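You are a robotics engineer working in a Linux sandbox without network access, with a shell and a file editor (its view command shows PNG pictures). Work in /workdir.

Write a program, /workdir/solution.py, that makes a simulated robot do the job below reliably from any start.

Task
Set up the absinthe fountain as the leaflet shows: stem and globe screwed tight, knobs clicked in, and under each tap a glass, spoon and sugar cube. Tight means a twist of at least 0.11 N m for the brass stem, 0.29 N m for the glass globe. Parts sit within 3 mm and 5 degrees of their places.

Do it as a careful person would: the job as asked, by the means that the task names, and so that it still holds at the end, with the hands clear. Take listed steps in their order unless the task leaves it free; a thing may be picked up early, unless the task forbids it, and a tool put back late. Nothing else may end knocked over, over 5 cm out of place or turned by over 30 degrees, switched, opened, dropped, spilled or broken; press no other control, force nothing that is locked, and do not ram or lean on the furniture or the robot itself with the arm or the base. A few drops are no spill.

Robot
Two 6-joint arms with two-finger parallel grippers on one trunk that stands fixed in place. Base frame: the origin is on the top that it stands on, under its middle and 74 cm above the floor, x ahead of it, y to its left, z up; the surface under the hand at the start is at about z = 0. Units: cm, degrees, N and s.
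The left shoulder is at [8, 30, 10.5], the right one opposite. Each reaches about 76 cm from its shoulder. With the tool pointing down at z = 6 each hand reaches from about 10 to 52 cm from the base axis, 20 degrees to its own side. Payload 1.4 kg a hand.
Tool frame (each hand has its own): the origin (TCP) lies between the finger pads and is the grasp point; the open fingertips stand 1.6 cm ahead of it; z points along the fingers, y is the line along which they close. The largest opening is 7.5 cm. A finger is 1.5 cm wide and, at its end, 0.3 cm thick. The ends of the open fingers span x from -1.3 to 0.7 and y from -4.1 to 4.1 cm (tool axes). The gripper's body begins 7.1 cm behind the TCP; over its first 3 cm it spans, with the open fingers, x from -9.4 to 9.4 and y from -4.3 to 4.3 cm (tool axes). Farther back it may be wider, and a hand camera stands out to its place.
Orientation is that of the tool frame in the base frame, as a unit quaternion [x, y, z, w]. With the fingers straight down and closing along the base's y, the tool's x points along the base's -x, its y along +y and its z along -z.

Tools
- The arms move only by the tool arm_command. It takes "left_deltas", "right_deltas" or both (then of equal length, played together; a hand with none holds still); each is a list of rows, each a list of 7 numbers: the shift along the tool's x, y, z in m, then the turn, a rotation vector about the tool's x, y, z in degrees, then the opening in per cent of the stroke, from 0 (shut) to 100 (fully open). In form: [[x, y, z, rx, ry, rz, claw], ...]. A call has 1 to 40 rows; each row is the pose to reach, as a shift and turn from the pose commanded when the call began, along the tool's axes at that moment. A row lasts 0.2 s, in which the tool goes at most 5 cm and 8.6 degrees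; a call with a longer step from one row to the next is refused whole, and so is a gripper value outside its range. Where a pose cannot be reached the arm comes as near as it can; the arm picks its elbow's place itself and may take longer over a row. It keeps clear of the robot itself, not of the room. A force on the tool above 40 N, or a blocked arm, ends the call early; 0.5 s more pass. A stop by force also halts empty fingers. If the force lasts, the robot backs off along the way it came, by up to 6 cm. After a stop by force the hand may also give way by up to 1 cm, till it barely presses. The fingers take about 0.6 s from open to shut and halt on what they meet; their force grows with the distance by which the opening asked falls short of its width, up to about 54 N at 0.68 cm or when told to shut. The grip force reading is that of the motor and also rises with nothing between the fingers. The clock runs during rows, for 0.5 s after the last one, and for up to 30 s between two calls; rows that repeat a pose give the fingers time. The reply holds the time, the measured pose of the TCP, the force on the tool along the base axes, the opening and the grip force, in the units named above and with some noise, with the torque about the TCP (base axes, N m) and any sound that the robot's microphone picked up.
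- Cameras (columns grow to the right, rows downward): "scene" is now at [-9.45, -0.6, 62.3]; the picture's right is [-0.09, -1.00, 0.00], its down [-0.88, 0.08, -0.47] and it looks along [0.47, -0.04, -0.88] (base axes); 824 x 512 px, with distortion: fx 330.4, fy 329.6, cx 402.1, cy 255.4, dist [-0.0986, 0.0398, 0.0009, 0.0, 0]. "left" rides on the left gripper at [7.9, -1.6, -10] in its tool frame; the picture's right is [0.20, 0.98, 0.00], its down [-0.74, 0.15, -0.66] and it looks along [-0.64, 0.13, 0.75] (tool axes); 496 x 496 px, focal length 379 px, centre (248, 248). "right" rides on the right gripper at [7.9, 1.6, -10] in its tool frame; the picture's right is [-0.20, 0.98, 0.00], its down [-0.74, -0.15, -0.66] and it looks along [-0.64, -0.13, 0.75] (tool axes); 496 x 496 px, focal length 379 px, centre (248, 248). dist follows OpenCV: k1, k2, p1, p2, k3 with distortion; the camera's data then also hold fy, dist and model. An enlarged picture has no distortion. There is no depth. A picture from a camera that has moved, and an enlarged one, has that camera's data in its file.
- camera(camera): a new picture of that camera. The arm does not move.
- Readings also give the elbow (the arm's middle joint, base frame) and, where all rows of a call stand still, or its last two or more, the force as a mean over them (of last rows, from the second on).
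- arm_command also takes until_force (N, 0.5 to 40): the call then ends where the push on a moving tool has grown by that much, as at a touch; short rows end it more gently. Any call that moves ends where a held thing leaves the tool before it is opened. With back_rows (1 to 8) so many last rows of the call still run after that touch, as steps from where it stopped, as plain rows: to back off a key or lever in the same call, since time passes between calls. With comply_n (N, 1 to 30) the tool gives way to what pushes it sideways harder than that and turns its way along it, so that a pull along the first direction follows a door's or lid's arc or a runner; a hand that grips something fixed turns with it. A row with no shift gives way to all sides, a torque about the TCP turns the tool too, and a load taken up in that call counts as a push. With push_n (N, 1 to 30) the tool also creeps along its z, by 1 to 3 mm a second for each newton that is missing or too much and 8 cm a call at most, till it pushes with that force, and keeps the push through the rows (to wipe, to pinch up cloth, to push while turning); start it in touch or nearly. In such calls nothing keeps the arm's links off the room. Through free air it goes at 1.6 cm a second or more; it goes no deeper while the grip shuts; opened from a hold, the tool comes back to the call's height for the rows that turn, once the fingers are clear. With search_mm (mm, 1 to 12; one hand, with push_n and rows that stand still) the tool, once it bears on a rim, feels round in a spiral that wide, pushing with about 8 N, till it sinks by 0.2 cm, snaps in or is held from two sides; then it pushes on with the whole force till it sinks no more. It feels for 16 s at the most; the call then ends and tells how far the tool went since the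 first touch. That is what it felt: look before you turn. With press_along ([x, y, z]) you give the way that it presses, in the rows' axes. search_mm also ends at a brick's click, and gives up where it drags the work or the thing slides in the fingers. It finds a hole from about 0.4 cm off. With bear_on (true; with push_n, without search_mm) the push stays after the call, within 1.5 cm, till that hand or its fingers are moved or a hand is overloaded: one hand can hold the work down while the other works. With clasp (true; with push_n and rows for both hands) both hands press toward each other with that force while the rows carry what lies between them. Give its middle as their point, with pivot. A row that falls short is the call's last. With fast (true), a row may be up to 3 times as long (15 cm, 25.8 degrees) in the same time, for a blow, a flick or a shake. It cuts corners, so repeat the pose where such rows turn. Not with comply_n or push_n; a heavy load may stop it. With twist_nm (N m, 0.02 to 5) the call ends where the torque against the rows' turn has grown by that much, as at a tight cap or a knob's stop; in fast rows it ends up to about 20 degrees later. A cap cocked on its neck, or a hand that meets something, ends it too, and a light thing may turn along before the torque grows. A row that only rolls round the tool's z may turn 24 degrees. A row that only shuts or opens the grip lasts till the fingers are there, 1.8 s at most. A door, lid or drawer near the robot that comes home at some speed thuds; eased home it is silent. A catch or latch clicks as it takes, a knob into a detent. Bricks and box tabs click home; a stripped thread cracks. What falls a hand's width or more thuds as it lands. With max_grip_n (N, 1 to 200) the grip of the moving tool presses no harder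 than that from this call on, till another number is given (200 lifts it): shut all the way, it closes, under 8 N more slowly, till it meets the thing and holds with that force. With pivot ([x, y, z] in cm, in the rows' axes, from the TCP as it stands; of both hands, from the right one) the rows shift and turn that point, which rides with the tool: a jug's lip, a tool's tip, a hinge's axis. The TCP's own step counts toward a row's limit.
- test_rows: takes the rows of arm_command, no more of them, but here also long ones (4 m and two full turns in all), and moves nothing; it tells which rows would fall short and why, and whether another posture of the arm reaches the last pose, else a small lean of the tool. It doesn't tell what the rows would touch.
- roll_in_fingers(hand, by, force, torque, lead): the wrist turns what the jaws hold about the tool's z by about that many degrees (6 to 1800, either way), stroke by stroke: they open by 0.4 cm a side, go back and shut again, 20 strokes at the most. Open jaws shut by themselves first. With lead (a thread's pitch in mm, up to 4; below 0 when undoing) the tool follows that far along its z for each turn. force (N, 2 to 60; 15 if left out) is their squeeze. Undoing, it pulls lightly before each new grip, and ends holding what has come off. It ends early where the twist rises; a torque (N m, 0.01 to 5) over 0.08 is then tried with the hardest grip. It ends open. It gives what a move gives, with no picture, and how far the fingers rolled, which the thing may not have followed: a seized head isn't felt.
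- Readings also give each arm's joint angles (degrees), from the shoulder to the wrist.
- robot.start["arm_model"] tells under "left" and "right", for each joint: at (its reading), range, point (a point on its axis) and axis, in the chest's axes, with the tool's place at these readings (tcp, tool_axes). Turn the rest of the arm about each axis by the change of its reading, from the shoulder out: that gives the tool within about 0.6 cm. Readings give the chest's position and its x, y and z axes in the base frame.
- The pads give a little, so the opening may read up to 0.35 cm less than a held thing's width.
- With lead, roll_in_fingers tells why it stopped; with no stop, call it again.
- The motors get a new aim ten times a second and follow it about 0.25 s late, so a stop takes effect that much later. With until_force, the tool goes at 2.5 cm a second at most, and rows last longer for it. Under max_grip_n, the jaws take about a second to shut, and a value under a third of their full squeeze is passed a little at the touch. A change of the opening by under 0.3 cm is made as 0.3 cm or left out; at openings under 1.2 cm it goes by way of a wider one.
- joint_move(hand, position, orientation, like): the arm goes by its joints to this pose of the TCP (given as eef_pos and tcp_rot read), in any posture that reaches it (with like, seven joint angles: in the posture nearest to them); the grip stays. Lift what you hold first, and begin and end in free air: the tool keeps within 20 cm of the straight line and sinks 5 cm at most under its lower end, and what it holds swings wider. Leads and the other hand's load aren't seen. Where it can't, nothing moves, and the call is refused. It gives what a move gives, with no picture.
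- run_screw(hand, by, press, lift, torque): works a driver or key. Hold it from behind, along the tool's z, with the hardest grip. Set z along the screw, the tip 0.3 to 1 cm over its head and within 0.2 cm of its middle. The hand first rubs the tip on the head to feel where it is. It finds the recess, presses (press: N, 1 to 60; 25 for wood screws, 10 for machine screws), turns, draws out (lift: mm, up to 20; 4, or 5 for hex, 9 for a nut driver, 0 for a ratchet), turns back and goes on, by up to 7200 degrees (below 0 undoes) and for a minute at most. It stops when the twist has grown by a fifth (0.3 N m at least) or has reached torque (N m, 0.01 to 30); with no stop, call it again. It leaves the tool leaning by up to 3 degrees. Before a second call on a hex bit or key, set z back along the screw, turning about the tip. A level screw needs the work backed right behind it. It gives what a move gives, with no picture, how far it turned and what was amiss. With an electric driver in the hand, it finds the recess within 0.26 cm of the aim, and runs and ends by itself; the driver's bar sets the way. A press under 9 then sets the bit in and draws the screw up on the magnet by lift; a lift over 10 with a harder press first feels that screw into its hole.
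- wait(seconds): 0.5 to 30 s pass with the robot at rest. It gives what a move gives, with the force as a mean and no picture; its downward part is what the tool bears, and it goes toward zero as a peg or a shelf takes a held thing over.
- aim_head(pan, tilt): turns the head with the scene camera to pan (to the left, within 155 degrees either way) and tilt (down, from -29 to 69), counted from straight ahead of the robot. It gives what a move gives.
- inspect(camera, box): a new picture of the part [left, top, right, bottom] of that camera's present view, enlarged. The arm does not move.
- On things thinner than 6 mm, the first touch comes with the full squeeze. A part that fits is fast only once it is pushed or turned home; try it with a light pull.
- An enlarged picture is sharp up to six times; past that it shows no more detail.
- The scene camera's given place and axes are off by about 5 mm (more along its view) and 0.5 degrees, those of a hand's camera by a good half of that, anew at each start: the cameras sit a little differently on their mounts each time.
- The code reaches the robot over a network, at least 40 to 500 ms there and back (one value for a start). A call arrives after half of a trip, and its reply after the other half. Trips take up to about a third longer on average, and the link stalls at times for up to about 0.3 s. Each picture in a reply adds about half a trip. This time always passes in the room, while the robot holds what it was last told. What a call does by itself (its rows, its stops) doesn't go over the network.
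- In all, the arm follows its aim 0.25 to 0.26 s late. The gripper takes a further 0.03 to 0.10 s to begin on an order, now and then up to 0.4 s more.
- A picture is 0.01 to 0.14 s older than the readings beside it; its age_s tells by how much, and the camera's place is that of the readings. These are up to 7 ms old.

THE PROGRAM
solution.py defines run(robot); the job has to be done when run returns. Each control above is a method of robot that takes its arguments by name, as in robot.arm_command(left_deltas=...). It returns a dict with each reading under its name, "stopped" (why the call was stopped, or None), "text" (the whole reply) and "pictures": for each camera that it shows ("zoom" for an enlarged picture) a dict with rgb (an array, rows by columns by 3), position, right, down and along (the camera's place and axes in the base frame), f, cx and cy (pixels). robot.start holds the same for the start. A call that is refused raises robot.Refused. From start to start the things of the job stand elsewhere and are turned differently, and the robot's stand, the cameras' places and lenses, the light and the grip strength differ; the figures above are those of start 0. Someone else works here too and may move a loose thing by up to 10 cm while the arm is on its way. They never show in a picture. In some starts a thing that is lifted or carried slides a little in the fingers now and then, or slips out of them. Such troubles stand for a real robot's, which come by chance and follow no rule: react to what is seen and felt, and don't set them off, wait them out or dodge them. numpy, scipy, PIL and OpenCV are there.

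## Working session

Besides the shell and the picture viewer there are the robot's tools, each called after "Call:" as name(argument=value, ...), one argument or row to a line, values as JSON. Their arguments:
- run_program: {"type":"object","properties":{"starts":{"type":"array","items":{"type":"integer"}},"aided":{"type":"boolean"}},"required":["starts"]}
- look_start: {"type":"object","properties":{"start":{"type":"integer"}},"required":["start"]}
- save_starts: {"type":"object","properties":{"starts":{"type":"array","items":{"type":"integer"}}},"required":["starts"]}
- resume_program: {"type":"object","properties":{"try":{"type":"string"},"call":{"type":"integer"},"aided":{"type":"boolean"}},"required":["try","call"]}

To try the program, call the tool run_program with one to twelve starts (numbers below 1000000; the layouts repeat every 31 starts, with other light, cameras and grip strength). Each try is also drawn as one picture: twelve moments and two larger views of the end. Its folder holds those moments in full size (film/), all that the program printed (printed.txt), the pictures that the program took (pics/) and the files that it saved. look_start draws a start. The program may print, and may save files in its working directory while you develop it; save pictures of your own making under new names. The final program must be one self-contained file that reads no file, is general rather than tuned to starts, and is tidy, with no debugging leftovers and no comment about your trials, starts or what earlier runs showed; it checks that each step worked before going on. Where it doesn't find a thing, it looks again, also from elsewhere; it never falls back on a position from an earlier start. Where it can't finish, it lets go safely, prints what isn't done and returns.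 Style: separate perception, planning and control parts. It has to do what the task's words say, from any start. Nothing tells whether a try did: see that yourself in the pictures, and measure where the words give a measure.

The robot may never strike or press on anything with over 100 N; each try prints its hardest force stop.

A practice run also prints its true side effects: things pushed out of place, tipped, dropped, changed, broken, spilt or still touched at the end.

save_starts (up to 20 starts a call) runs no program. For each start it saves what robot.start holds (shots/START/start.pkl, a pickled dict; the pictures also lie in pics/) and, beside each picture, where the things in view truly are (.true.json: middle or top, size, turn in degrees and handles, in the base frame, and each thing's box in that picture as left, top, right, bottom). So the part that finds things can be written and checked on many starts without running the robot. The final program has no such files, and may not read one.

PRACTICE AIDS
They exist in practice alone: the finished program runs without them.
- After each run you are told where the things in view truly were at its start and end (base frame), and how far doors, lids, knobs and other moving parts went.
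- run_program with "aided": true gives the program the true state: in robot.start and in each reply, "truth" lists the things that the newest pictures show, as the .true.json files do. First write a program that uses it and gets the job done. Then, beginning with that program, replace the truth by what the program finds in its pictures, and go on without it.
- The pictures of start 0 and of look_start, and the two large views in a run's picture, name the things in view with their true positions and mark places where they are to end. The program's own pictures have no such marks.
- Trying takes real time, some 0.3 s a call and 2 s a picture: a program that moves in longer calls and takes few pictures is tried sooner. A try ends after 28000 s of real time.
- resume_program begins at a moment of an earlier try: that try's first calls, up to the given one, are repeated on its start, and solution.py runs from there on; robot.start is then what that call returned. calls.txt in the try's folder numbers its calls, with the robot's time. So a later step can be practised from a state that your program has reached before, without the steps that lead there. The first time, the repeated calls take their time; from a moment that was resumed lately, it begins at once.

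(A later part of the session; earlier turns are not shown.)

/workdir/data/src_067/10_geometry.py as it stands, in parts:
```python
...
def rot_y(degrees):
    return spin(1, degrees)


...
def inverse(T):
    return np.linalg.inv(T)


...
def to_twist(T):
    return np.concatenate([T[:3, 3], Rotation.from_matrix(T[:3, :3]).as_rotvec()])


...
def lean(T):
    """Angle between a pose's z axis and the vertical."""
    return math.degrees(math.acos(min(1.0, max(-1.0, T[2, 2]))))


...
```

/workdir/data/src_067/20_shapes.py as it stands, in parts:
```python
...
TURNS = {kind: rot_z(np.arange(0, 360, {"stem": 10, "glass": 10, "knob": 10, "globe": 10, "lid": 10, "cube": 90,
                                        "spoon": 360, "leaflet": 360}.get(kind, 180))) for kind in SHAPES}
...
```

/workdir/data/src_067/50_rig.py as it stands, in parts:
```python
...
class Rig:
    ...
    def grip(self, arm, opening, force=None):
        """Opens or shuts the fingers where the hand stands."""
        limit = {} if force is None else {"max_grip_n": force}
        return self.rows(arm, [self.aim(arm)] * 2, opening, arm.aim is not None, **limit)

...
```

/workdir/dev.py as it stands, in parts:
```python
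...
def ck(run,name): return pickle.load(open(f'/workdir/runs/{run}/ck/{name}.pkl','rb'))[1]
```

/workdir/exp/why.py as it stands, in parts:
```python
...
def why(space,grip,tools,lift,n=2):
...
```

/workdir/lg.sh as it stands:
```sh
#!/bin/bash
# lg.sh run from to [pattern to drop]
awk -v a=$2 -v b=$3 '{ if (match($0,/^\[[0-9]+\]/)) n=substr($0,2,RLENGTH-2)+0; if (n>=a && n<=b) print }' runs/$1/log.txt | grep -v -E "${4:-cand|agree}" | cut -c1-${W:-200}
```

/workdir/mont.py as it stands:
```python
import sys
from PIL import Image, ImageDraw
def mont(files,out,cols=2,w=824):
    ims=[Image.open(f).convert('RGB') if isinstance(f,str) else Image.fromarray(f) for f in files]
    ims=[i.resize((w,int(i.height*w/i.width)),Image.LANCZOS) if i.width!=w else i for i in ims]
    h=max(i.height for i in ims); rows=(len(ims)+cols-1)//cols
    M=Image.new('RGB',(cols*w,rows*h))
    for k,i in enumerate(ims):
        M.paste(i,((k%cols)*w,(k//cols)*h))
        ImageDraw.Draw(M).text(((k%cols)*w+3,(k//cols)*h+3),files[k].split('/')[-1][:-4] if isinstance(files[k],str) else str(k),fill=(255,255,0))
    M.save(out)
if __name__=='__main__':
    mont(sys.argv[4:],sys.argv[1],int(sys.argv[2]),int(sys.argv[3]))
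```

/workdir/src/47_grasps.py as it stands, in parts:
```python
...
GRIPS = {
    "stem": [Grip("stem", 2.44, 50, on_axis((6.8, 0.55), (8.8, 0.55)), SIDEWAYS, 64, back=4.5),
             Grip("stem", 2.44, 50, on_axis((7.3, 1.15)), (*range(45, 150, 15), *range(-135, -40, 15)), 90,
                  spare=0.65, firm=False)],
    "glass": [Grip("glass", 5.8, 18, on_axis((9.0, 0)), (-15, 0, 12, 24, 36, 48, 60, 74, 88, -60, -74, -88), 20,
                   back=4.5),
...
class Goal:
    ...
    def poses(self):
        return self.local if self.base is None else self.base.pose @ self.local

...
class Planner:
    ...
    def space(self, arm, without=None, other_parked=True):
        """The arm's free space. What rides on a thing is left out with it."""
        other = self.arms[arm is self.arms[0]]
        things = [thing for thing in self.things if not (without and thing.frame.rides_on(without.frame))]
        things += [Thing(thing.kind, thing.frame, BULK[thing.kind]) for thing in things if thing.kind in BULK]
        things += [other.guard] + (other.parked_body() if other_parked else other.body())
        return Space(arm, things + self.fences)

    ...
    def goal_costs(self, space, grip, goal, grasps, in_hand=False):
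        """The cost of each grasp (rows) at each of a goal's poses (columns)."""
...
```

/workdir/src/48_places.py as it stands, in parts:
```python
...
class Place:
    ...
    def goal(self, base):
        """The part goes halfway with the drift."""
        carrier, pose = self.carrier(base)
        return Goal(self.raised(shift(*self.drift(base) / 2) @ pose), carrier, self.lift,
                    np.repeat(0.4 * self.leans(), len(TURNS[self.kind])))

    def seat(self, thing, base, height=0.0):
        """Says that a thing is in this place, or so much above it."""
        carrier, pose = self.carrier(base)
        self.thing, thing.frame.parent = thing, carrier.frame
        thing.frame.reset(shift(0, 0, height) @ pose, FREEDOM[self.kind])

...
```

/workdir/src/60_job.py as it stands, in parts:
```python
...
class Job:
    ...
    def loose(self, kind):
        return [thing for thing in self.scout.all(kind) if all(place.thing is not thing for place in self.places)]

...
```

```bash
cd /workdir; W=190 ./lg.sh 068_start106 219 275 | cut -c1-200 | head -70; echo ......; W=190 ./lg.sh 068_start106 595 640 | cut -c1-200 | head -60
```

```text
[219] == PLACE glass cpu 1
[219] drag stem[18.7 26.7 12.2] right tilt 60 at [-0.4  0.2  3.5] 
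[219] park left
[219] reach stem[18.7 26.7 12.2] right tilt 60 at [-0.4  0.2  3.5] 
[222]    fit 0.7s base 0.72/0.68 mv 0.01,0.1; stem 0.65/0.80 mv 0.02,0.1; tool [-0.09 -0.1   0.   -0.21  0.04  0.14]
[229]    width 2.31
[230]       ease F [-0.3, 11.5, -0.4] M [-0.28, -0.24, -0.17] tcp [18.82 25.87  7.27] yaw 160.0
[231]       ease F [-2.2, 10.4, -0.3] M [-0.04, -0.51, -0.02] tcp [18.83 24.6   7.26] yaw 160.9
[232]       ease F [-2.0, 12.3, -1.2] M [-0.11, -0.57, 0.1] tcp [18.92 24.25  7.29] yaw 160.8
[233]       ease F [-3.9, 7.3, 0.1] M [0.3, -0.51, 0.15] tcp [19.1  23.87  7.28] yaw 160.1
[234]       ease F [-4.2, 8.7, 0.1] M [0.21, -0.5, 0.29] tcp [19.21 23.84  7.3 ] yaw 159.7
[235]       ease F [-4.2, 9.3, -0.2] M [0.05, -0.44, 0.21] tcp [19.27 23.8   7.31] yaw 159.3
[236]       ease F [-5.3, 8.7, -0.7] M [0.18, -0.42, 0.27] tcp [19.35 23.76  7.31] yaw 159.2
[237]       ease F [-7.2, 7.1, 0.8] M [0.21, -0.36, 0.26] tcp [19.39 23.75  7.29] yaw 159.1
[238]       ease F [-6.5, 6.0, -0.3] M [0.15, -0.34, 0.31] tcp [19.39 23.73  7.28] yaw 158.9
[239]       ease F [-7.4, 8.7, 1.0] M [-0.02, -0.24, 0.22] tcp [19.44 23.71  7.27] yaw 158.9
[240]       ease F [-8.9, 7.3, 0.1] M [0.21, -0.28, 0.29] tcp [19.49 23.7   7.3 ] yaw 158.8
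[241]       ease F [-8.1, 7.3, 0.2] M [0.16, -0.17, 0.25] tcp [19.59 23.62  7.25] yaw 158.5
[242]       ease F [-1.1, -1.4, -0.9] M [0.4, -0.42, -0.06] tcp [19.01 23.79  7.26] yaw 159.9
[242] let_go right
[244] == PLACE stem cpu 3
[246]    fit 0.3s base 0.81 mv 3.46,0.6;
[246] screw stem[18.9 24.3 12.1] 0.30 
[246] park left
[246] reach stem[18.9 24.3 12.1] right tilt 52 at [-0.2 -0.2  7. ] 
[249]    fit 0.7s base 0.78/0.75 mv 0.01,0.1; stem 0.70/0.74 mv 0.01,0.1; tool [ 0.12 -0.05 -0.08  0.13  0.11  0.1 ]
[256]    width 2.53
[257] stopped: stopped in row 2 (right hand): the torque grew by the amount asked; the commanded pose is now the measured one
[260]    width 2.53
[260] tighten stem[18.9 24.3 12.1] right tilt 52 at [-0.2 -0.2  7. ]  0.30
[261]       ease F [1.4, 2.9, 6.9] M [-0.23, -0.05, 0.2] tcp [19.07 24.12 11.06] yaw -140.3
[262]       ease F [0.4, 1.1, 7.0] M [-0.06, -0.14, 0.09] tcp [19.1  24.12 11.04] yaw -140.4
[263]       ease F [0.4, 1.1, 6.5] M [0.13, -0.18, 0.23] tcp [19.11 24.13 11.03] yaw -140.7
[264]       ease F [0.5, 0.5, 5.8] M [0.17, -0.23, 0.15] tcp [19.11 24.13 11.02] yaw -140.9
[265]       ease F [-1.2, -2.2, 5.4] M [0.47, -0.25, 0.17] tcp [19.12 24.12 11.  ] yaw -141.3
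[266]       ease F [0.6, 0.6, 5.9] M [0.38, -0.26, 0.16] tcp [19.11 24.12 11.01] yaw -141.9
[267]       ease F [0.5, 1.3, 5.5] M [0.12, -0.25, 0.49] tcp [19.13 24.1  11.01] yaw -142.3
[268]       ease F [0.4, -0.6, 4.7] M [0.25, -0.12, 0.53] tcp [19.13 24.11 10.99] yaw -142.6
[269]       ease F [1.1, 2.2, 1.8] M [-0.13, 0.02, 0.26] tcp [19.   24.19 11.22] yaw -142.4
[269] let_go right
[273]    fit 0.7s base 0.75/0.73 mv 0.05,0.1; stem 0.69/0.73 mv 0.05,0.1; tool [ 0.01  0.07  0.12 -0.1   0.05 -0.03]
[273]     revise stem 0.72 seen 1.91 MOVED 0.00,0.1 
[273]
        REVIEW
        stem [ 0.   -0.    0.01]0.0
[273] == PLACE glass cpu 8
......
[599]    fit 0.1s knob 0.79 mv 0.11,0.2;
[599]    fit 0.5s base 0.00/0.00 mv 0.00,0.0; stem 0.00/0.00 mv 0.00,0.0; crossarm 0.70/0.72 mv 0.01,0.1; knob 0.65/0.77 mv 0.08,0.4; tool [ 0.04  0.   -0.02  0.07 -0.08  0.09]
[599]     revise knob 0.73 seen 1.45   w 1.64
[599] lower right goal[18.8 31.8 17.4] 1.20
[604] lower right goal[18.8 31.8 17.4] 0.70
[608] lower right goal[18.8 31.8 17.4] 0.20
[613] let_go right
[615] click knob[18.9 31.8 19.3] 
[615] park left
[615] reach knob[18.9 31.8 19.3] right tilt 78 at [-1.  -0.8  3. ] 
[618]    fit 0.8s base 0.84/0.00 mv 0.01,0.0; stem 0.00/0.63 mv 0.01,0.1; crossarm 0.61/0.49 mv 0.05,0.3; knob 0.71/0.67 mv 0.10,0.4; tool [ 0.02  0.05 -0.03 -0.65  0.14 -0.36]
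[622]    width 1.64
[623]       ease F [-1.9, -1.3, 6.2] M [0.12, -0.01, 0.0] tcp [19.83 30.96 19.91] yaw -140.5
[624]       ease F [-2.4, -2.5, 10.2] M [0.11, 0.03, -0.06] tcp [19.79 30.95 19.66] yaw -140.4
[625] stopped: stopped in row 4 (right hand): the arm was blocked; the commanded pose is now the measured one
[625] NOTE ['heard: snap']
[625]   ^ at fill>click>ease>_rows>rows
[625] SETBACK the right arm met something
[625] let_go right
[628]    fit 1.6s base 0.75 mv 0.03,0.3; stem 0.61 mv 0.04,0.3; glass 0.65 mv 0.07,0.3; glass 0.59 mv 0.03,0.3; spoon 0.81 mv 0.03,0.3; spoon 0.75 mv 0.04,0.3; cube 0.62 mv 0.04,0.3; cube 0.
[628]     revise stem 0.62 seen 0.63 MOVED 0.00,0.0 
[628]     revise glass 0.67 seen 0.88 MOVED 0.01,0.0 
[628]     revise glass 0.60 seen 0.80 MOVED 0.00,0.0 
[628]     revise spoon 0.82 seen 0.84 MOVED 0.01,0.0 
[628]     revise spoon 0.77 seen 0.73 MOVED 0.01,0.0 
[628]     revise cube 0.63 seen 1.00 MOVED 0.01,0.1 
[628]     revise cube 0.66 seen 1.00 MOVED 0.00,0.0 
[628]     revise crossarm 0.73 seen 0.93 MOVED 0.02,0.1 
[628]     revise knob 0.76 seen 0.84 MOVED 0.04,0.1 
[628]
        REVIEW
        stem [ 0.02 -0.02  0.02]0.1
        glass [-0.01 -0.02  0.  ]0.2
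        glass [-0.04 -0.15 -0.  ]0.2
        spoon [ 0.   -0.15  0.01]0.1
        spoon [-0.01 -0.13  0.02]0.1
        cube [-0.01 -0.1   0.  ]0.5
        cube [-0.09 -0.   -0.  ]0.8
        crossarm [ 0.01 -0.03  0.11]2.4
        knob! [ 0.02 -0.4   0.11]0.1
[628] == PLACE knob cpu 179
[630] park right
[631] take knob[30.5 27.8  0.9] left tilt 96 at [-1.3  0.2  2.6]
[631] reach knob[30.5 27.8  0.9] left tilt 96 at [-1.3  0.2  2.6] 
[634]    fit 0.3s knob 0.76/0.81 mv 0.07,0.2; tool [-0.06  0.03 -0.06 -0.03  0.09  0.09]
[637]    width 1.65
[640]    fit 0.1s knob 0.82 mv 0.18,2.6;
[640]    fit 0.3s knob 0.80/0.82 mv 0.20,2.9; tool [-0.05  0.02  0.   -0.   -0.04 -0.04]
[640]     revise knob 0.82 seen 1.06   w 1.65
[640] carry left goal[23.8 -1.   0.9]
```

```bash
cd /workdir; W=190 ./lg.sh 068_start106 920 1444 'fit|revise|agree|line_up|lower|let_go' | cut -c1-160 | head -120
```

```text
[920]
        REVIEW
        stem [-0.03 -0.02  0.04]0.1
        glass [-0.04  0.01  0.  ]0.1
        glass [-0.06 -0.16 -0.  ]0.2
        spoon [-0.03 -0.11  0.02]0.2
        spoon [-0.06 -0.1   0.03]0.2
        cube [-0.07 -0.04  0.  ]0.4
        cube [-0.13  0.05 -0.  ]1.2
        crossarm [ 0.01 -0.01  0.05]0.5
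        knob [0.01 0.04 0.03]0.0
        knob [ 0.01 -0.06  0.16]0.0
        globe [ 0.   -0.01  0.13]0.1
[920] == PLACE lid cpu 257
[920] park right
[921] take lid[55.9 51.8  1.9] left tilt 52 at [-0.7 -0.1  3.7]
[921] reach lid[55.9 51.8  1.9] left tilt 52 at [-0.7 -0.1  3.7] 
[930]    width 1.46
[931]       OFF [-0.38 -0.23 -1.06] dq [-0.   0.6  0.7  0.2  0.  -0. ] lid
[934] carry left goal[30.  3.  0.]
[936]       OFF [ 0.44 -0.68  0.9 ] dq [-0.1  0.  -1.3 -0.4 -0.5  0.2] lid
[936] set_down left goal[30.  3.  0.] 
[949] park left
[950] take lid[30.   3.   1.9] right tilt 56 at [-0.3 -0.9  4. ]
[950] reach lid[30.   3.   1.9] right tilt 56 at [-0.3 -0.9  4. ] 
[956]    width 1.46
[960] carry right goal[34. 11.  0.]
[961] set_down right goal[34. 11.  0.] 
[977] park left
[977] take lid[34.  11.   1.9] right tilt 56 at [ 0.2 -1.   4. ]
[977] reach lid[34.  11.   1.9] right tilt 56 at [ 0.2 -1.   4. ] 
[984]    width 1.46
[988] carry right goal[22.  3.  0.]
[989] set_down right goal[22.  3.  0.] 
[998] park left
[998] take lid[22.   3.   1.9] right tilt 56 at [ 0.8 -0.6  4. ]
[998] reach lid[22.   3.   1.9] right tilt 56 at [ 0.8 -0.6  4. ] 
[1007]    width 1.46
[1011] carry right goal[42. -9.  0.]
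[1012] set_down right goal[42. -9.  0.] 
[1030] park left
[1030] take lid[42.  -9.   1.9] right tilt 56 at [ 1. -0.  4.]
[1030] reach lid[42.  -9.   1.9] right tilt 56 at [ 1. -0.  4.] 
[1036]    width 1.46
[1040] carry right goal[46. -9.  0.]
[1041] set_down right goal[46. -9.  0.] 
[1056] park left
[1056] take lid[46.  -9.   1.9] right tilt 56 at [ 0.2 -1.   4. ]
[1056] reach lid[46.  -9.   1.9] right tilt 56 at [ 0.2 -1.   4. ] 
[1062]    width 1.47
[1066] carry right goal[ 38. -13.   0.]
[1067] set_down right goal[ 38. -13.   0.] 
[1083]   ^ at fill>insert>bring
[1083] SETBACK no way was found to bring the lid to its place
[1083] == PLACE lid cpu 332
[1083] park left
[1083] take lid[ 38.  -13.    1.9] right tilt 56 at [-0.3 -0.9  4. ]
[1083] reach lid[ 38.  -13.    1.9] right tilt 56 at [-0.3 -0.9  4. ] 
[1093]    width 1.46
[1097] carry right goal[30. 27.  0.]
[1099] set_down right goal[30. 27.  0.] 
[1117] park left
[1117] take lid[30.  27.   1.9] right tilt 56 at [-0.1 -0.8  3.7]
[1117] reach lid[30.  27.   1.9] right tilt 56 at [-0.1 -0.8  3.7] 
[1127]    width 1.46
[1128]       OFF [-0.08 -0.47 -1.08] dq [-0.1  0.4  0.8  0.5  0.1 -0. ] lid
[1131] carry right goal[34. 15.  0.]
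[1133]       OFF [0.32 0.68 0.95] dq [ 0.1  0.2 -1.9  0.4 -0.3  0.1] lid
[1133] set_down right goal[34. 15.  0.] 
[1149] park left
[1149] take lid[34.  15.   1.9] right tilt 56 at [-0.4 -0.7  3.7]
[1149] reach lid[34.  15.   1.9] right tilt 56 at [-0.4 -0.7  3.7] 
[1159]    width 1.46
[1160]       OFF [-0.17 -0.33 -1.01] dq [-0.1  0.7  0.4  0.4  0.   0. ] lid
[1163] carry right goal[34.  7.  0.]
[1164]       OFF [0.22 0.4  0.99] dq [-0.  -1.  -0.1 -1.2 -0.2 -0.8] lid
[1164] set_down right goal[34.  7.  0.] 
[1178] park left
[1178] take lid[34.   7.   1.9] right tilt 56 at [ 1.  -0.2  4. ]
[1178] reach lid[34.   7.   1.9] right tilt 56 at [ 1.  -0.2  4. ] 
[1188]    width 1.46
[1192] carry right goal[18.  3.  0.]
[1193] set_down right goal[18.  3.  0.] 
[1206] park left
[1206] take lid[18.   3.   1.9] right tilt 56 at [0.9 0.3 4. ]
[1206] reach lid[18.   3.   1.9] right tilt 56 at [0.9 0.3 4. ] 
[1214]    width 1.46
[1218] carry right goal[18.  3.  0.]
[1219] set_down right goal[18.  3.  0.] 
[1233] park left
[1233] take lid[18.   3.   1.9] right tilt 56 at [ 0.3 -0.9  4. ]
[1233] reach lid[18.   3.   1.9] right tilt 56 at [ 0.3 -0.9  4. ] 
[1239]    width 1.46
[1243] carry right goal[26. -9.  0.]
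[1244] set_down right goal[26. -9.  0.] 
[1262]   ^ at fill>insert>bring
[1262] SETBACK no way was found to bring the lid to its place
[1262] == PLACE lid cpu 394
[1262] park left
[1262] take lid[26.  -9.   1.9] right tilt 56 at [ 0.9 -0.3  4. ]
[1262] reach lid[26.  -9.   1.9] right tilt 56 at [ 0.9 -0.3  4. ] 
[1269]    width 1.46
[1273] carry right goal[ 38. -25.   0.]
[1274] set_down right goal[ 38. -25.   0.] 
[1288] park left
[1288] take lid[ 38.  -25.    1.9] right tilt 56 at [-0.3 -0.9  4. ]
[1288] reach lid[ 38.  -25.    1.9] right tilt 56 at [-0.3 -0.9  4. ] 
[1294]    width 1.46
[1297] carry right goal[ 38.  -25.4   0. ]
[1298] set_down right goal[ 38.  -25.4   0. ] 
[1314] park left
[1314] take lid[ 38.  -25.4   1.9] right tilt 56 at [ 0.5 -0.9  4. ]
[1314] reach lid[ 38.  -25.4   1.9] right tilt 56 at [ 0.5 -0.9  4. ] 
[1321]    width 1.43
[1325] carry right goal[ 38. -29.   0.]
[1326] set_down right goal[ 38. -29.   0.] 
[1340] park left
[1340] take lid[ 38.  -29.    1.9] right tilt 56 at [-0. -1.  4.]
[1340] reach lid[ 38.  -29.    1.9] right tilt 56 at [-0. -1.  4.] 
[1346]    width 1.46
```

View /workdir/runs/068_start106/film.png

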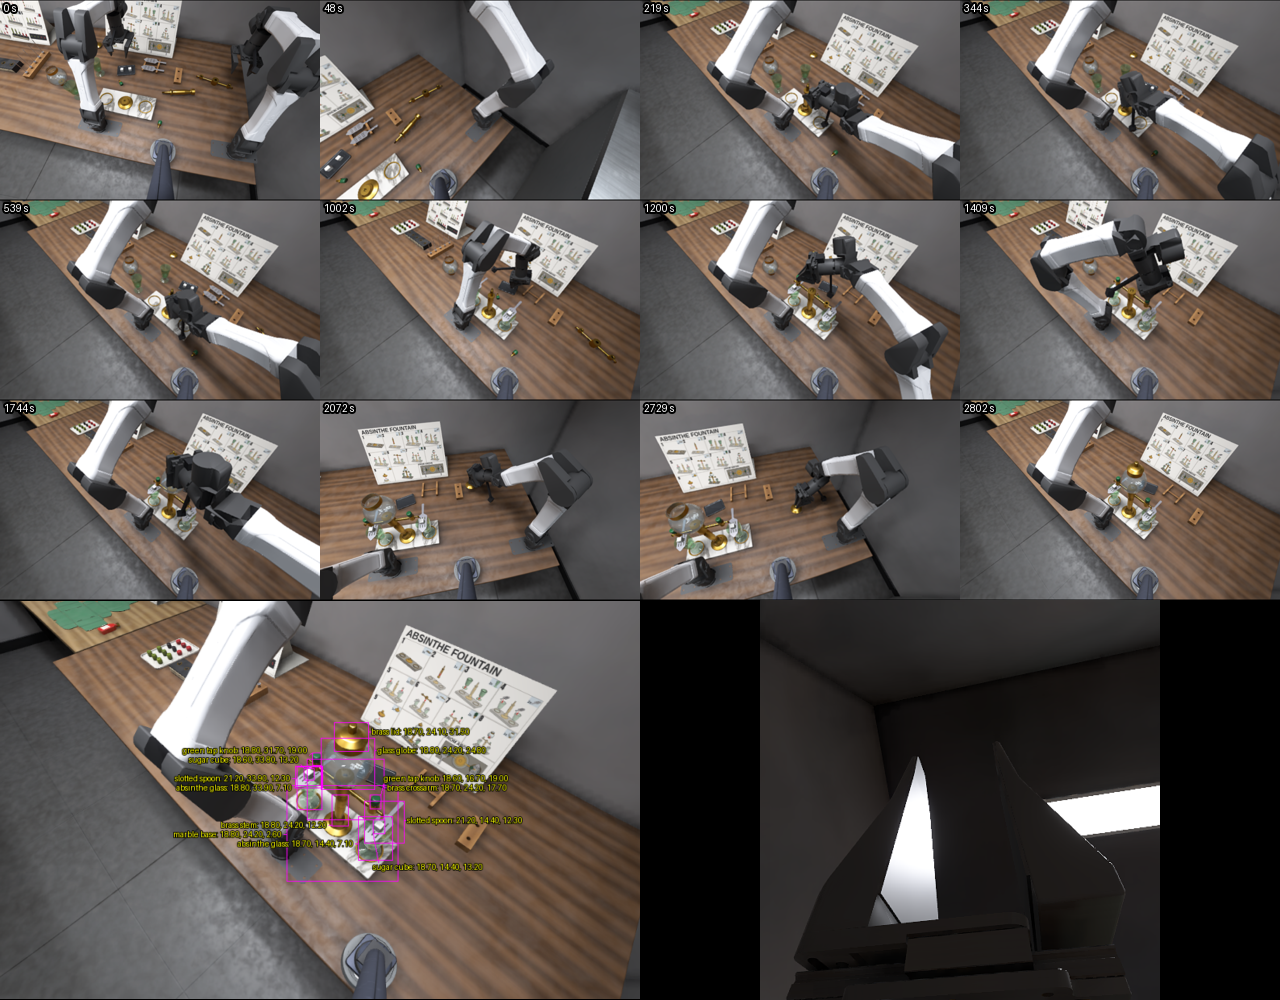

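```bash
cd /workdir; ls runs/068_start106/ck | tr '\n' ' '; cat exp/why.py; cat dev.py | head -40; W=190 ./lg.sh 068_start106 950 962 | cut -c1-200; W=190 ./lg.sh 068_start106 1410 1444 | cut -c1-200 | head -50
```

```text
0219.pkl 0244.pkl 0273.pkl 0330.pkl 0357.pkl 0420.pkl 0454.pkl 0483.pkl 0513.pkl 0554.pkl 0625x.pkl 0628.pkl 0728.pkl 0729.pkl 0765.pkl 0765x.pkl 0920.pkl 1083.pkl 1083x.pkl 1262.pkl 1262x.pkl 1411.pkl 1411x.pkl 1442.pkl from dev import *
def why(space,grip,tools,lift,n=2):
    arm=space.arm; sh=tools.shape[:2]; tools=tools.reshape(-1,4,4); st=[(0,0,grip.opening),(0,lift,grip.width),(grip.back,0,grip.opening),(grip.back/2,0,grip.opening),(0,lift/2,grip.width)]
    qs=[arm.solve(shift(0,0,u)@tools@shift(0,0,-b)) for b,u,w in st]
    room=np.min([np.minimum(joint_room(q),81-np.abs(np.nan_to_num(q[:,4]))) for q in qs],0)
    ok=np.flatnonzero(room>1.6)
    if not len(ok): i=room.argmax(); print('    ',arm.name,'ik only: room %.1f'%room[i],divmod(int(i),sh[1]),[q[i].round() for q in qs[:3]]); return
    g=np.array([space.clearance(q[ok],s[2]) for q,s in zip(qs,st)])
    for k in np.argsort(-g.min(0))[:n]:
        i=ok[k]; j=g[:,k].argmin(); fr=[(Space(arm,[t]).clearance(qs[j][i],st[j][2])[0],t.kind) for t in space.things]; own=Space(arm,[]).clearance(qs[j][i],st[j][2])[0]
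        print('    ',arm.name,divmod(int(i),sh[1]),'room %.1f'%room[i],g[:,k],qs[j][i].round(),'own %.2f'%own,[(round(float(a),1),b) for a,b in fr if a<own-1e-3 and a<.6])
def why_held(J):
    arm=[a for a in J.rig.arms if a.held][0]; th=arm.held; print(th.kind,'grasp',inverse(th.frame.pose)[:3,3],lean(inverse(th.frame.pose)),'lean',lean(th.pose))
    for p in J.places:
        if p.kind==th.kind and not p.thing:
            g=p.goal(J.base); why(J.planner.space(arm,th),arm.grip,g.poses@inverse(th.frame.pose)[None,None],g.lift)
if __name__=='__main__':
    why_held(ck(sys.argv[1],sys.argv[2]))
"""development helpers: load the sources into one namespace"""
import glob, pickle, time, os, sys
import numpy as np
np.set_printoptions(precision=2,suppress=True,linewidth=200)
for _f in sorted(glob.glob('/workdir/src/[0-9]*.py')):
    exec(compile(open(_f).read(),_f,'exec'),globals())
from PIL import Image
from mont import mont
KIND={'marble base':'base','brass stem':'stem','brass crossarm':'crossarm','green tap knob':'knob','absinthe glass':'glass','glass globe':'globe','brass lid':'lid','slotted spoon':'spoon','sugar cube':'cube'}
def draw(view,things,others=(),scale=1,color=None):
    im=cv2.resize(view.rgb,None,fx=scale,fy=scale,interpolation=cv2.INTER_CUBIC)
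    for th in things:
        t=Trace(view,th,list(others)+list(things),400)
        if not len(t): continue
        for p,r in zip(view.project(t.points())[0]*scale-.5,t.rim):
            cv2.circle(im,(int(p[0]*16),int(p[1]*16)),12,color or ((0,255,255) if r else (255,0,255)),-1,cv2.LINE_AA,4)
    return im
def true_pose(t):
    k=KIND[t['name']]; c=np.array(t['centre'],float)
    if k in('stem','knob'): return None
    T=shift(c[0],c[1],c[2]-t['size'][2]/2 if t['foot_top_z'][0]>.2 else 0)@rot_z(t['yaw'])
    return T@shift(0,2.38,0) if k=='spoon' else T
import types; _m=types.ModuleType('sol'); sys.modules['sol']=_m
for _n,_v in list(globals().items()):
    if isinstance(_v,type): setattr(_m,_v.__name__,_v)
def crash(run,name='crash'): return pickle.load(open(f'/workdir/runs/{run}/{name}.pkl','rb'))[1]
def ck(run,name): return pickle.load(open(f'/workdir/runs/{run}/ck/{name}.pkl','rb'))[1]
[950] take lid[30.   3.   1.9] right tilt 56 at [-0.3 -0.9  4. ]
[950] reach lid[30.   3.   1.9] right tilt 56 at [-0.3 -0.9  4. ] 
[953]    fit 0.3s lid 0.75/0.58 mv 0.25,2.8; tool [ 0.19 -0.17 -0.16  0.19  0.09 -0.09]
[956]    width 1.46
[960]    fit 0.1s lid 0.59 mv 0.11,0.1;
[960]    fit 0.2s lid 0.87/0.54 mv 0.22,0.6; tool [ 0.09  0.03 -0.06 -0.    0.07  0.  ]
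[960]    fit 0.1s lid 0.54/0.87 mv 0.22,0.6; tool [ 0.09  0.03 -0.06 -0.    0.08  0.  ]
[960]     revise lid 0.64 seen 1.39   w 1.46
[960] carry right goal[34. 11.  0.]
[961] set_down right goal[34. 11.  0.] 
[961] line_up right goal[34. 11.  0.] 0.70  0.40
[1411]   ^ at fill>insert>bring
[1411] SETBACK no way was found to bring the lid to its place
[1411] == PLACE lid cpu 457
[1411] park left
[1411] take lid[ 26.  -13.    1.9] right tilt 56 at [-0.9  0.3  4. ]
[1411] reach lid[ 26.  -13.    1.9] right tilt 56 at [-0.9  0.3  4. ] 
[1414]    fit 0.2s lid 0.00/0.68 mv 0.41,0.4; tool [ 0.03  0.08 -0.05 -0.23  0.07  0.48]
[1421]    width 1.46
[1425]    fit 0.1s lid 0.64 mv 0.07,0.2;
[1425]    fit 0.1s lid 0.00/0.64 mv 0.08,0.2; tool [ 0. -0.  0. -0. -0.  0.]
[1425]     revise lid 0.65 seen 0.95   w 1.46
[1425] carry right goal[18.9 24.4 29.9]
[1426] line_up right goal[18.9 24.4 30.5] 1.10 
[1430]    fit 0.2s lid 0.59 mv 0.07,1.0;
[1430]    fit 0.8s base 0.00/0.00 mv 0.01,0.1; stem 0.00/0.00 mv 0.01,0.1; globe 0.78/0.68 mv 0.04,0.1; lid 0.72/0.55 mv 0.46,0.6; tool [-0.13 -0.22 -0.21  0.24  0.05  0.21]
[1430]     revise lid 0.65 seen 1.59   w 1.46
[1437]    fit 0.2s lid 0.61 mv 0.05,0.9;
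[1437]    fit 0.6s base 0.00/0.00 mv 0.00,0.1; stem 0.00/0.00 mv 0.00,0.1; globe 0.78/0.65 mv 0.02,0.1; lid 0.79/0.59 mv 0.19,0.4; tool [ 0.02 -0.02 -0.09  0.01  0.06  0.02]
[1437]     revise lid 0.68 seen 1.57   w 1.46
[1437] lower right goal[18.9 24.4 30.4] 0.10
[1438] let_go right
[1442]    fit 3.6s base 0.75/0.00 mv 0.02,0.1; stem 0.62/0.00 mv 0.04,0.1; glass 0.60/0.00 mv 0.01,0.1; glass 0.56/0.00 mv 0.01,0.1; spoon 0.76/0.00 mv 0.02,0.1; spoon 0.75/0.00 mv 0.01,0.1;
[1442]     revise stem 0.62 seen 0.55 MOVED 0.00,0.1 
[1442]     revise glass 0.62 seen 0.88 MOVED 0.01,0.1 
[1442]     revise glass 0.56 seen 0.82 MOVED 0.00,0.0 
[1442]     revise spoon 0.75 seen 0.85 MOVED 0.01,0.0 
[1442]     revise spoon 0.76 seen 0.56 MOVED 0.00,0.0 
[1442]     revise cube 0.60 seen 1.00 MOVED 0.01,0.0 
[1442]     revise cube 0.60 seen 1.00 MOVED 0.00,0.0 
[1442]     revise crossarm 0.72 seen 0.57 MOVED 0.01,0.1 
[1442]     revise knob 0.66 seen 0.86 MOVED 0.02,0.1 
[1442]     revise knob 0.73 seen 0.84 MOVED 0.01,0.1 
[1442]     revise globe 0.66 seen 0.97 MOVED 0.00,0.0 
[1442]     revise lid 0.61 seen 1.56 MOVED 0.04,0.1 
[1442]
        REVIEW
        stem [-0.03 -0.02  0.  ]0.1
        glass [-0.05  0.02  0.  ]0.1
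        glass [-0.07 -0.15 -0.  ]0.2
        spoon [-0.04 -0.1   0.02]0.2
        spoon [-0.05 -0.09  0.03]0.2
        cube [-0.06 -0.01 -0.  ]0.3
        cube [-0.13  0.07 -0.  ]1.2
        crossarm [ 0.01 -0.01  0.02]0.4
        knob [ 0.01  0.03 -0.  ]0.0
        knob [ 0.01 -0.05  0.16]0.0
        globe [ 0.   -0.01  0.1 ]0.1
        lid [-0.07  0.    0.09]0.6
[1442] == PLACE None cpu 470
[1442] park left
```

```bash
cd /workdir; cat > exp/l1.py <<'E'
from dev import *
from why import why
J=ck('068_start106','1083'); P=J.planner; arm=P.arms[1]; arm.mishaps=[]
place=J.places[-1]; lid=J.loose('lid')[0]; goal=place.goal(J.base); grip=GRIPS['lid'][0]; sp=P.space(arm,lid)
print('lid pose lean',lean(lid.pose), 'globe lean',lean(place.under.thing.pose))
for g,c in zip(grip.poses[:,0],grip.costs):
    cs=P.goal_costs(sp,grip,goal,g[None])[0].reshape(3,-1); ch=P.goal_costs(sp,grip,goal,g[None],True)[0].reshape(3,-1)
    print(round(180-lean(g)),g[:3,3],'%.1f'%c,np.isfinite(cs).sum(1),cs.min(1),np.isfinite(ch).sum(1))
g=grip.poses[[round(180-lean(g))==56 for g in grip.poses[:,0]]][0,0]
for d in (0,-1,-2,-3,-4,-5):
    gg=g@rot_y(-d); print(d,180-lean(gg),np.isfinite(P.goal_costs(sp,grip,goal,gg[None],True)[0].reshape(3,-1)).sum(1))
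    why(sp,grip,goal.poses@gg[None,None],goal.lift,1)
print(TURNS['lid'].shape)
E
./py exp/l1.py
```

```text
lid pose lean 0.0 globe lean 0.07322784529334
0 [-0.   0.   4.1] 1.8 [0 0 0] [inf inf inf] [0 0 0]
20 [-0.32  0.    4.04] 1.1 [0 0 0] [inf inf inf] [0 0 0]
40 [-0.61  0.    3.88] 0.3 [0 0 0] [inf inf inf] [0 0 0]
48 [-0.71  0.    3.79] 0.1 [0 0 0] [inf inf inf] [0 0 0]
52 [-0.75  0.    3.73] 0.1 [0 0 0] [inf inf inf] [0 0 0]
56 [-0.79  0.    3.68] 0.2 [0 0 4] [inf inf 5.6] [0 0 4]
0 [-0.   0.   4.5] 2.3 [0 0 0] [inf inf inf] [0 0 0]
20 [-0.41  0.    4.43] 1.5 [0 0 0] [inf inf inf] [0 0 0]
40 [-0.77  0.    4.22] 0.8 [0 0 0] [inf inf inf] [0 0 0]
48 [-0.89  0.    4.1 ] 0.6 [0 0 0] [inf inf inf] [0 0 0]
52 [-0.95  0.    4.04] 0.6 [0 0 0] [inf inf inf] [0 0 0]
56 [-0.99  0.    3.97] 0.7 [0 0 4] [ inf  inf 5.57] [0 0 4]
0 56.0 [0 0 4]
     right (0, 107) room 15.3 [2.1  3.5  3.04 2.57 3.1 ] [75. 21. 55. 36. -4. -2.] own 3.50 []
-1 55.000000000000014 [0 0 4]
     right (0, 72) room 6.3 [2.08 3.5  3.06 2.57 3.08] [ 72.  24.  48.  41. -17.  -7.] own 3.50 []
-2 54.0 [0 0 2]
     right (0, 106) room 5.6 [2.06 3.5  3.08 2.57 3.06] [79. 24. 48. 42.  8.  4.] own 3.50 []
-3 53.000000000000014 [0 0 1]
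     right ik only: room 0.7 (0, 107) [array([75., 25., 46., 44., -4., -2.]), array([75., 32., 29., 54., -4., -2.]), array([75., 20., 50., 45., -4., -2.])]
-4 52.00000000000003 [0 0 0]
     right ik only: room -11.8 (0, 107) [array([76., 27., 42., 47., -4., -2.]), array([76., 38., 16., 62., -4., -2.]), array([75., 22., 47., 48., -4., -2.])]
-5 51.0 [0 0 0]
     right ik only: room -14.2 (0, 0) [array([ 73.,  42.,  14.,  74., -13., -11.]), array([ 73.,  41.,  14.,  76., -13., -11.]), array([ 73.,  40.,  14.,  77., -13., -11.])]
(36, 4, 4)
```

```bash
cd /workdir; cat > exp/l2.py <<'E'
from dev import *
from why import why
for n in ('0920','1083x','1262x','1411x'):
    J=ck('068_start106',n); P=J.planner; arm=P.arms[1]; arm.mishaps=[]
    place=J.places[-1]; lid=J.loose('lid')[0]; goal=place.goal(J.base); grip=GRIPS['lid'][0]; sp=P.space(arm,lid)
    g=grip.poses[[round(180-lean(g))==56 for g in grip.poses[:,0]]][0,0]
    print(n,arm.error,to_twist(arm.slack)*[1,1,1,57,57,57], 'seat tilt',arm.seat and 180-lean(inverse(arm.seat[0])), arm.seat and inverse(arm.seat[0])[:3,3], arm.seat and arm.seat[0][:3,2])
    print([int(np.isfinite(P.goal_costs(sp,grip,goal,(g@rot_y(-d))[None],True)[0]).sum()) for d in range(0,-6,-1)])
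    if arm.seat:
        gg=inverse(arm.seat[0]); print(np.isfinite(P.goal_costs(sp,grip,goal,gg[None],True)[0]).sum()); why(sp,grip,goal.poses@gg[None,None],goal.lift,2)
E
./py exp/l2.py; sed -n 1,60p src/20_shapes.py | grep -n -i "lid" ; grep -n -i "lid" src/20_shapes.py
```

```text
0920 [ 0.31 -0.11 -0.23 -0.02  1.23  0.01  0.1  -1.14  0.17  0.65  0.36  2.42] [-0.07  0.06 -0.03 -0.03 -0.07 -0.16] seat tilt 69.88169233722266 [ 0.03 -0.59 10.66] [-0.94  0.01 -0.34]
[4, 4, 2, 1, 0, 0]
0
     right ik only: room -14.2 (0, 20) [array([91., 43., 14., 81., 62., 45.]), array([91., 42., 14., 83., 62., 45.]), array([94., 42., 14., 86., 64., 50.])]
1083x [ 0.43  0.05 -0.33  0.07  1.2   0.02  0.11 -1.13 -0.08  0.76  0.04  2.45] [-0.  0.  0.  0.  0.  0.] seat tilt 56.66907026316902 [ 0.15 -0.99  4.  ] [-0.84  0.   -0.55]
[4, 4, 2, 1, 0, 0]
0
     right ik only: room -14.2 (0, 19) [array([89., 46., 14., 91., 51., 55.]), array([89., 45., 14., 92., 51., 55.]), array([91., 45., 14., 95., 52., 58.])]
1262x [ 0.46  0.13 -0.35  0.26  1.27  0.04  0.19 -1.04 -0.01  0.93  0.11  2.49] [ 0.    0.   -0.01 -0.01 -0.05  0.  ] seat tilt 55.95254930023411 [ 0.26 -0.85  4.09] [-0.83 -0.   -0.56]
[4, 4, 2, 1, 0, 0]
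0
     right ik only: room -14.2 (0, 18) [array([88., 46., 14., 91., 50., 54.]), array([88., 45., 14., 93., 50., 54.]), array([91., 45., 14., 95., 51., 57.])]
1411x [ 0.47  0.11 -0.3   0.22  1.18  0.03  0.17 -1.1  -0.1   1.07  0.16  2.62] [-0.01  0.   -0.   -0.01  0.07  0.02] seat tilt 56.14518972493798 [ 0.1  -1.1   3.85] [-0.83 -0.   -0.56]
[4, 4, 2, 1, 0, 0]
0
     right ik only: room -14.2 (0, 19) [array([89., 46., 14., 92., 51., 55.]), array([89., 45., 14., 93., 51., 55.]), array([91., 45., 14., 95., 52., 58.])]
26:    """A convex solid, kept as half spaces."""
38:        """Which of the points lie behind this solid as seen from the eye."""
26:    """A convex solid, kept as half spaces."""
38:        """Which of the points lie behind this solid as seen from the eye."""
67:    """A rigid shape: its edges, its turned surfaces and the convex solids that fill it."""
73:        self.solids = []
86:    def solid(self, points, clear=False):
87:        self.solids.append(Convex(points, clear))
109:                self.solid(apply(at, rod([0, 0, z0], [0, 0, z1], max(r0, 0.01), max(r1, 0.01), 12)), tint == "clear")
131:        return self.solid(points)
141:            self.solid(np.vstack([low, high]))
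148:        return np.vstack([solid.corners for solid in self.solids])
158:                                             for s in self.solids for k in (0.25, 0.5)])
164:        return np.min([(points @ s.bevelled[:3] + s.bevelled[3]).max(-1) for s in self.solids], 0)
209:GLASS_HEIGHT, GLOBE_HEIGHT, LID_PLUG = 10.05, 11.2, 0.7
263:def lid_shape():
264:    return Shape(0.1).lathe([(0, 0), (2.22, 0), (2.22, LID_PLUG), (2.8, LID_PLUG), (2.8, 1.0),
278:        shape.solid([(x, y, z) for x, y in mirrored(half) for z in (0, SPOON_THICKNESS)])
296:    shape.solid([(x, y, z) for x, y in mirrored(half) for z in (0.1, DISH_FLOOR)])
298:        shape.solid(box_corners((-4.3, 4.3), (2.9 * side, 3.35 * side), (0.1, 0.7)))
299:        shape.solid(box_corners((4.5 * side, 4.95 * side), (-2.7, 2.7), (0.1, 0.7)))
307:    return shape.solid([(x, y, z) for x, z in ((1, 0), (19.3, 0), (13, 26)) for y in (-20.8, 20.8)])
313:    return shape.solid(box_corners((-10, 10), (-2.25, 2.25), (2.5, 2.6)))
317:          "knob": knob_shape(), "glass": glass_shape(), "globe": globe_shape(), "lid": lid_shape(),
324:BULK = {"pick block": Shape().solid(box_corners((-10.3, 10.3), (-2.5, 2.5), (0, 2.6)))
325:        .solid(box_corners((-9, 9), (-1.2, 1.2), (2.6, 13.2)))}
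327:PARTS = {"stem": 1, "glass": 2, "spoon": 2, "cube": 2, "crossarm": 1, "knob": 2, "globe": 1, "lid": 1}
330:TURNS = {kind: rot_z(np.arange(0, 360, {"stem": 10, "glass": 10, "knob": 10, "globe": 10, "lid": 10, "cube": 90,
396:PALM = Shape().solid(box_corners((-9.4, 0.9), (-5, 5), (-9, -6.2))).solid(rod((-4.4, 0, -9), (-4.4, 0, -20), 3.2))
400:    shape = Shape().solid(rod((-1.6, 0, -12.5), (7, -1.5 * side, -12), 0.7))
401:    return shape.solid(rod((8.7, -1.75 * side, -13.2), (8.7, -1.75 * side, -9.8), 2))
409:GUARD = (Shape().solid(rounded_box((-7, 5), (-11.2, 11.2), (-13, -3.5), 1))
410:         .solid(rod((0, 0, -5), (0, 0, 5), 6, sides=16)))
411:PEDESTAL = Shape().solid(rod((0, 0, -10.5), (0, 0, 4), 5.5))
```

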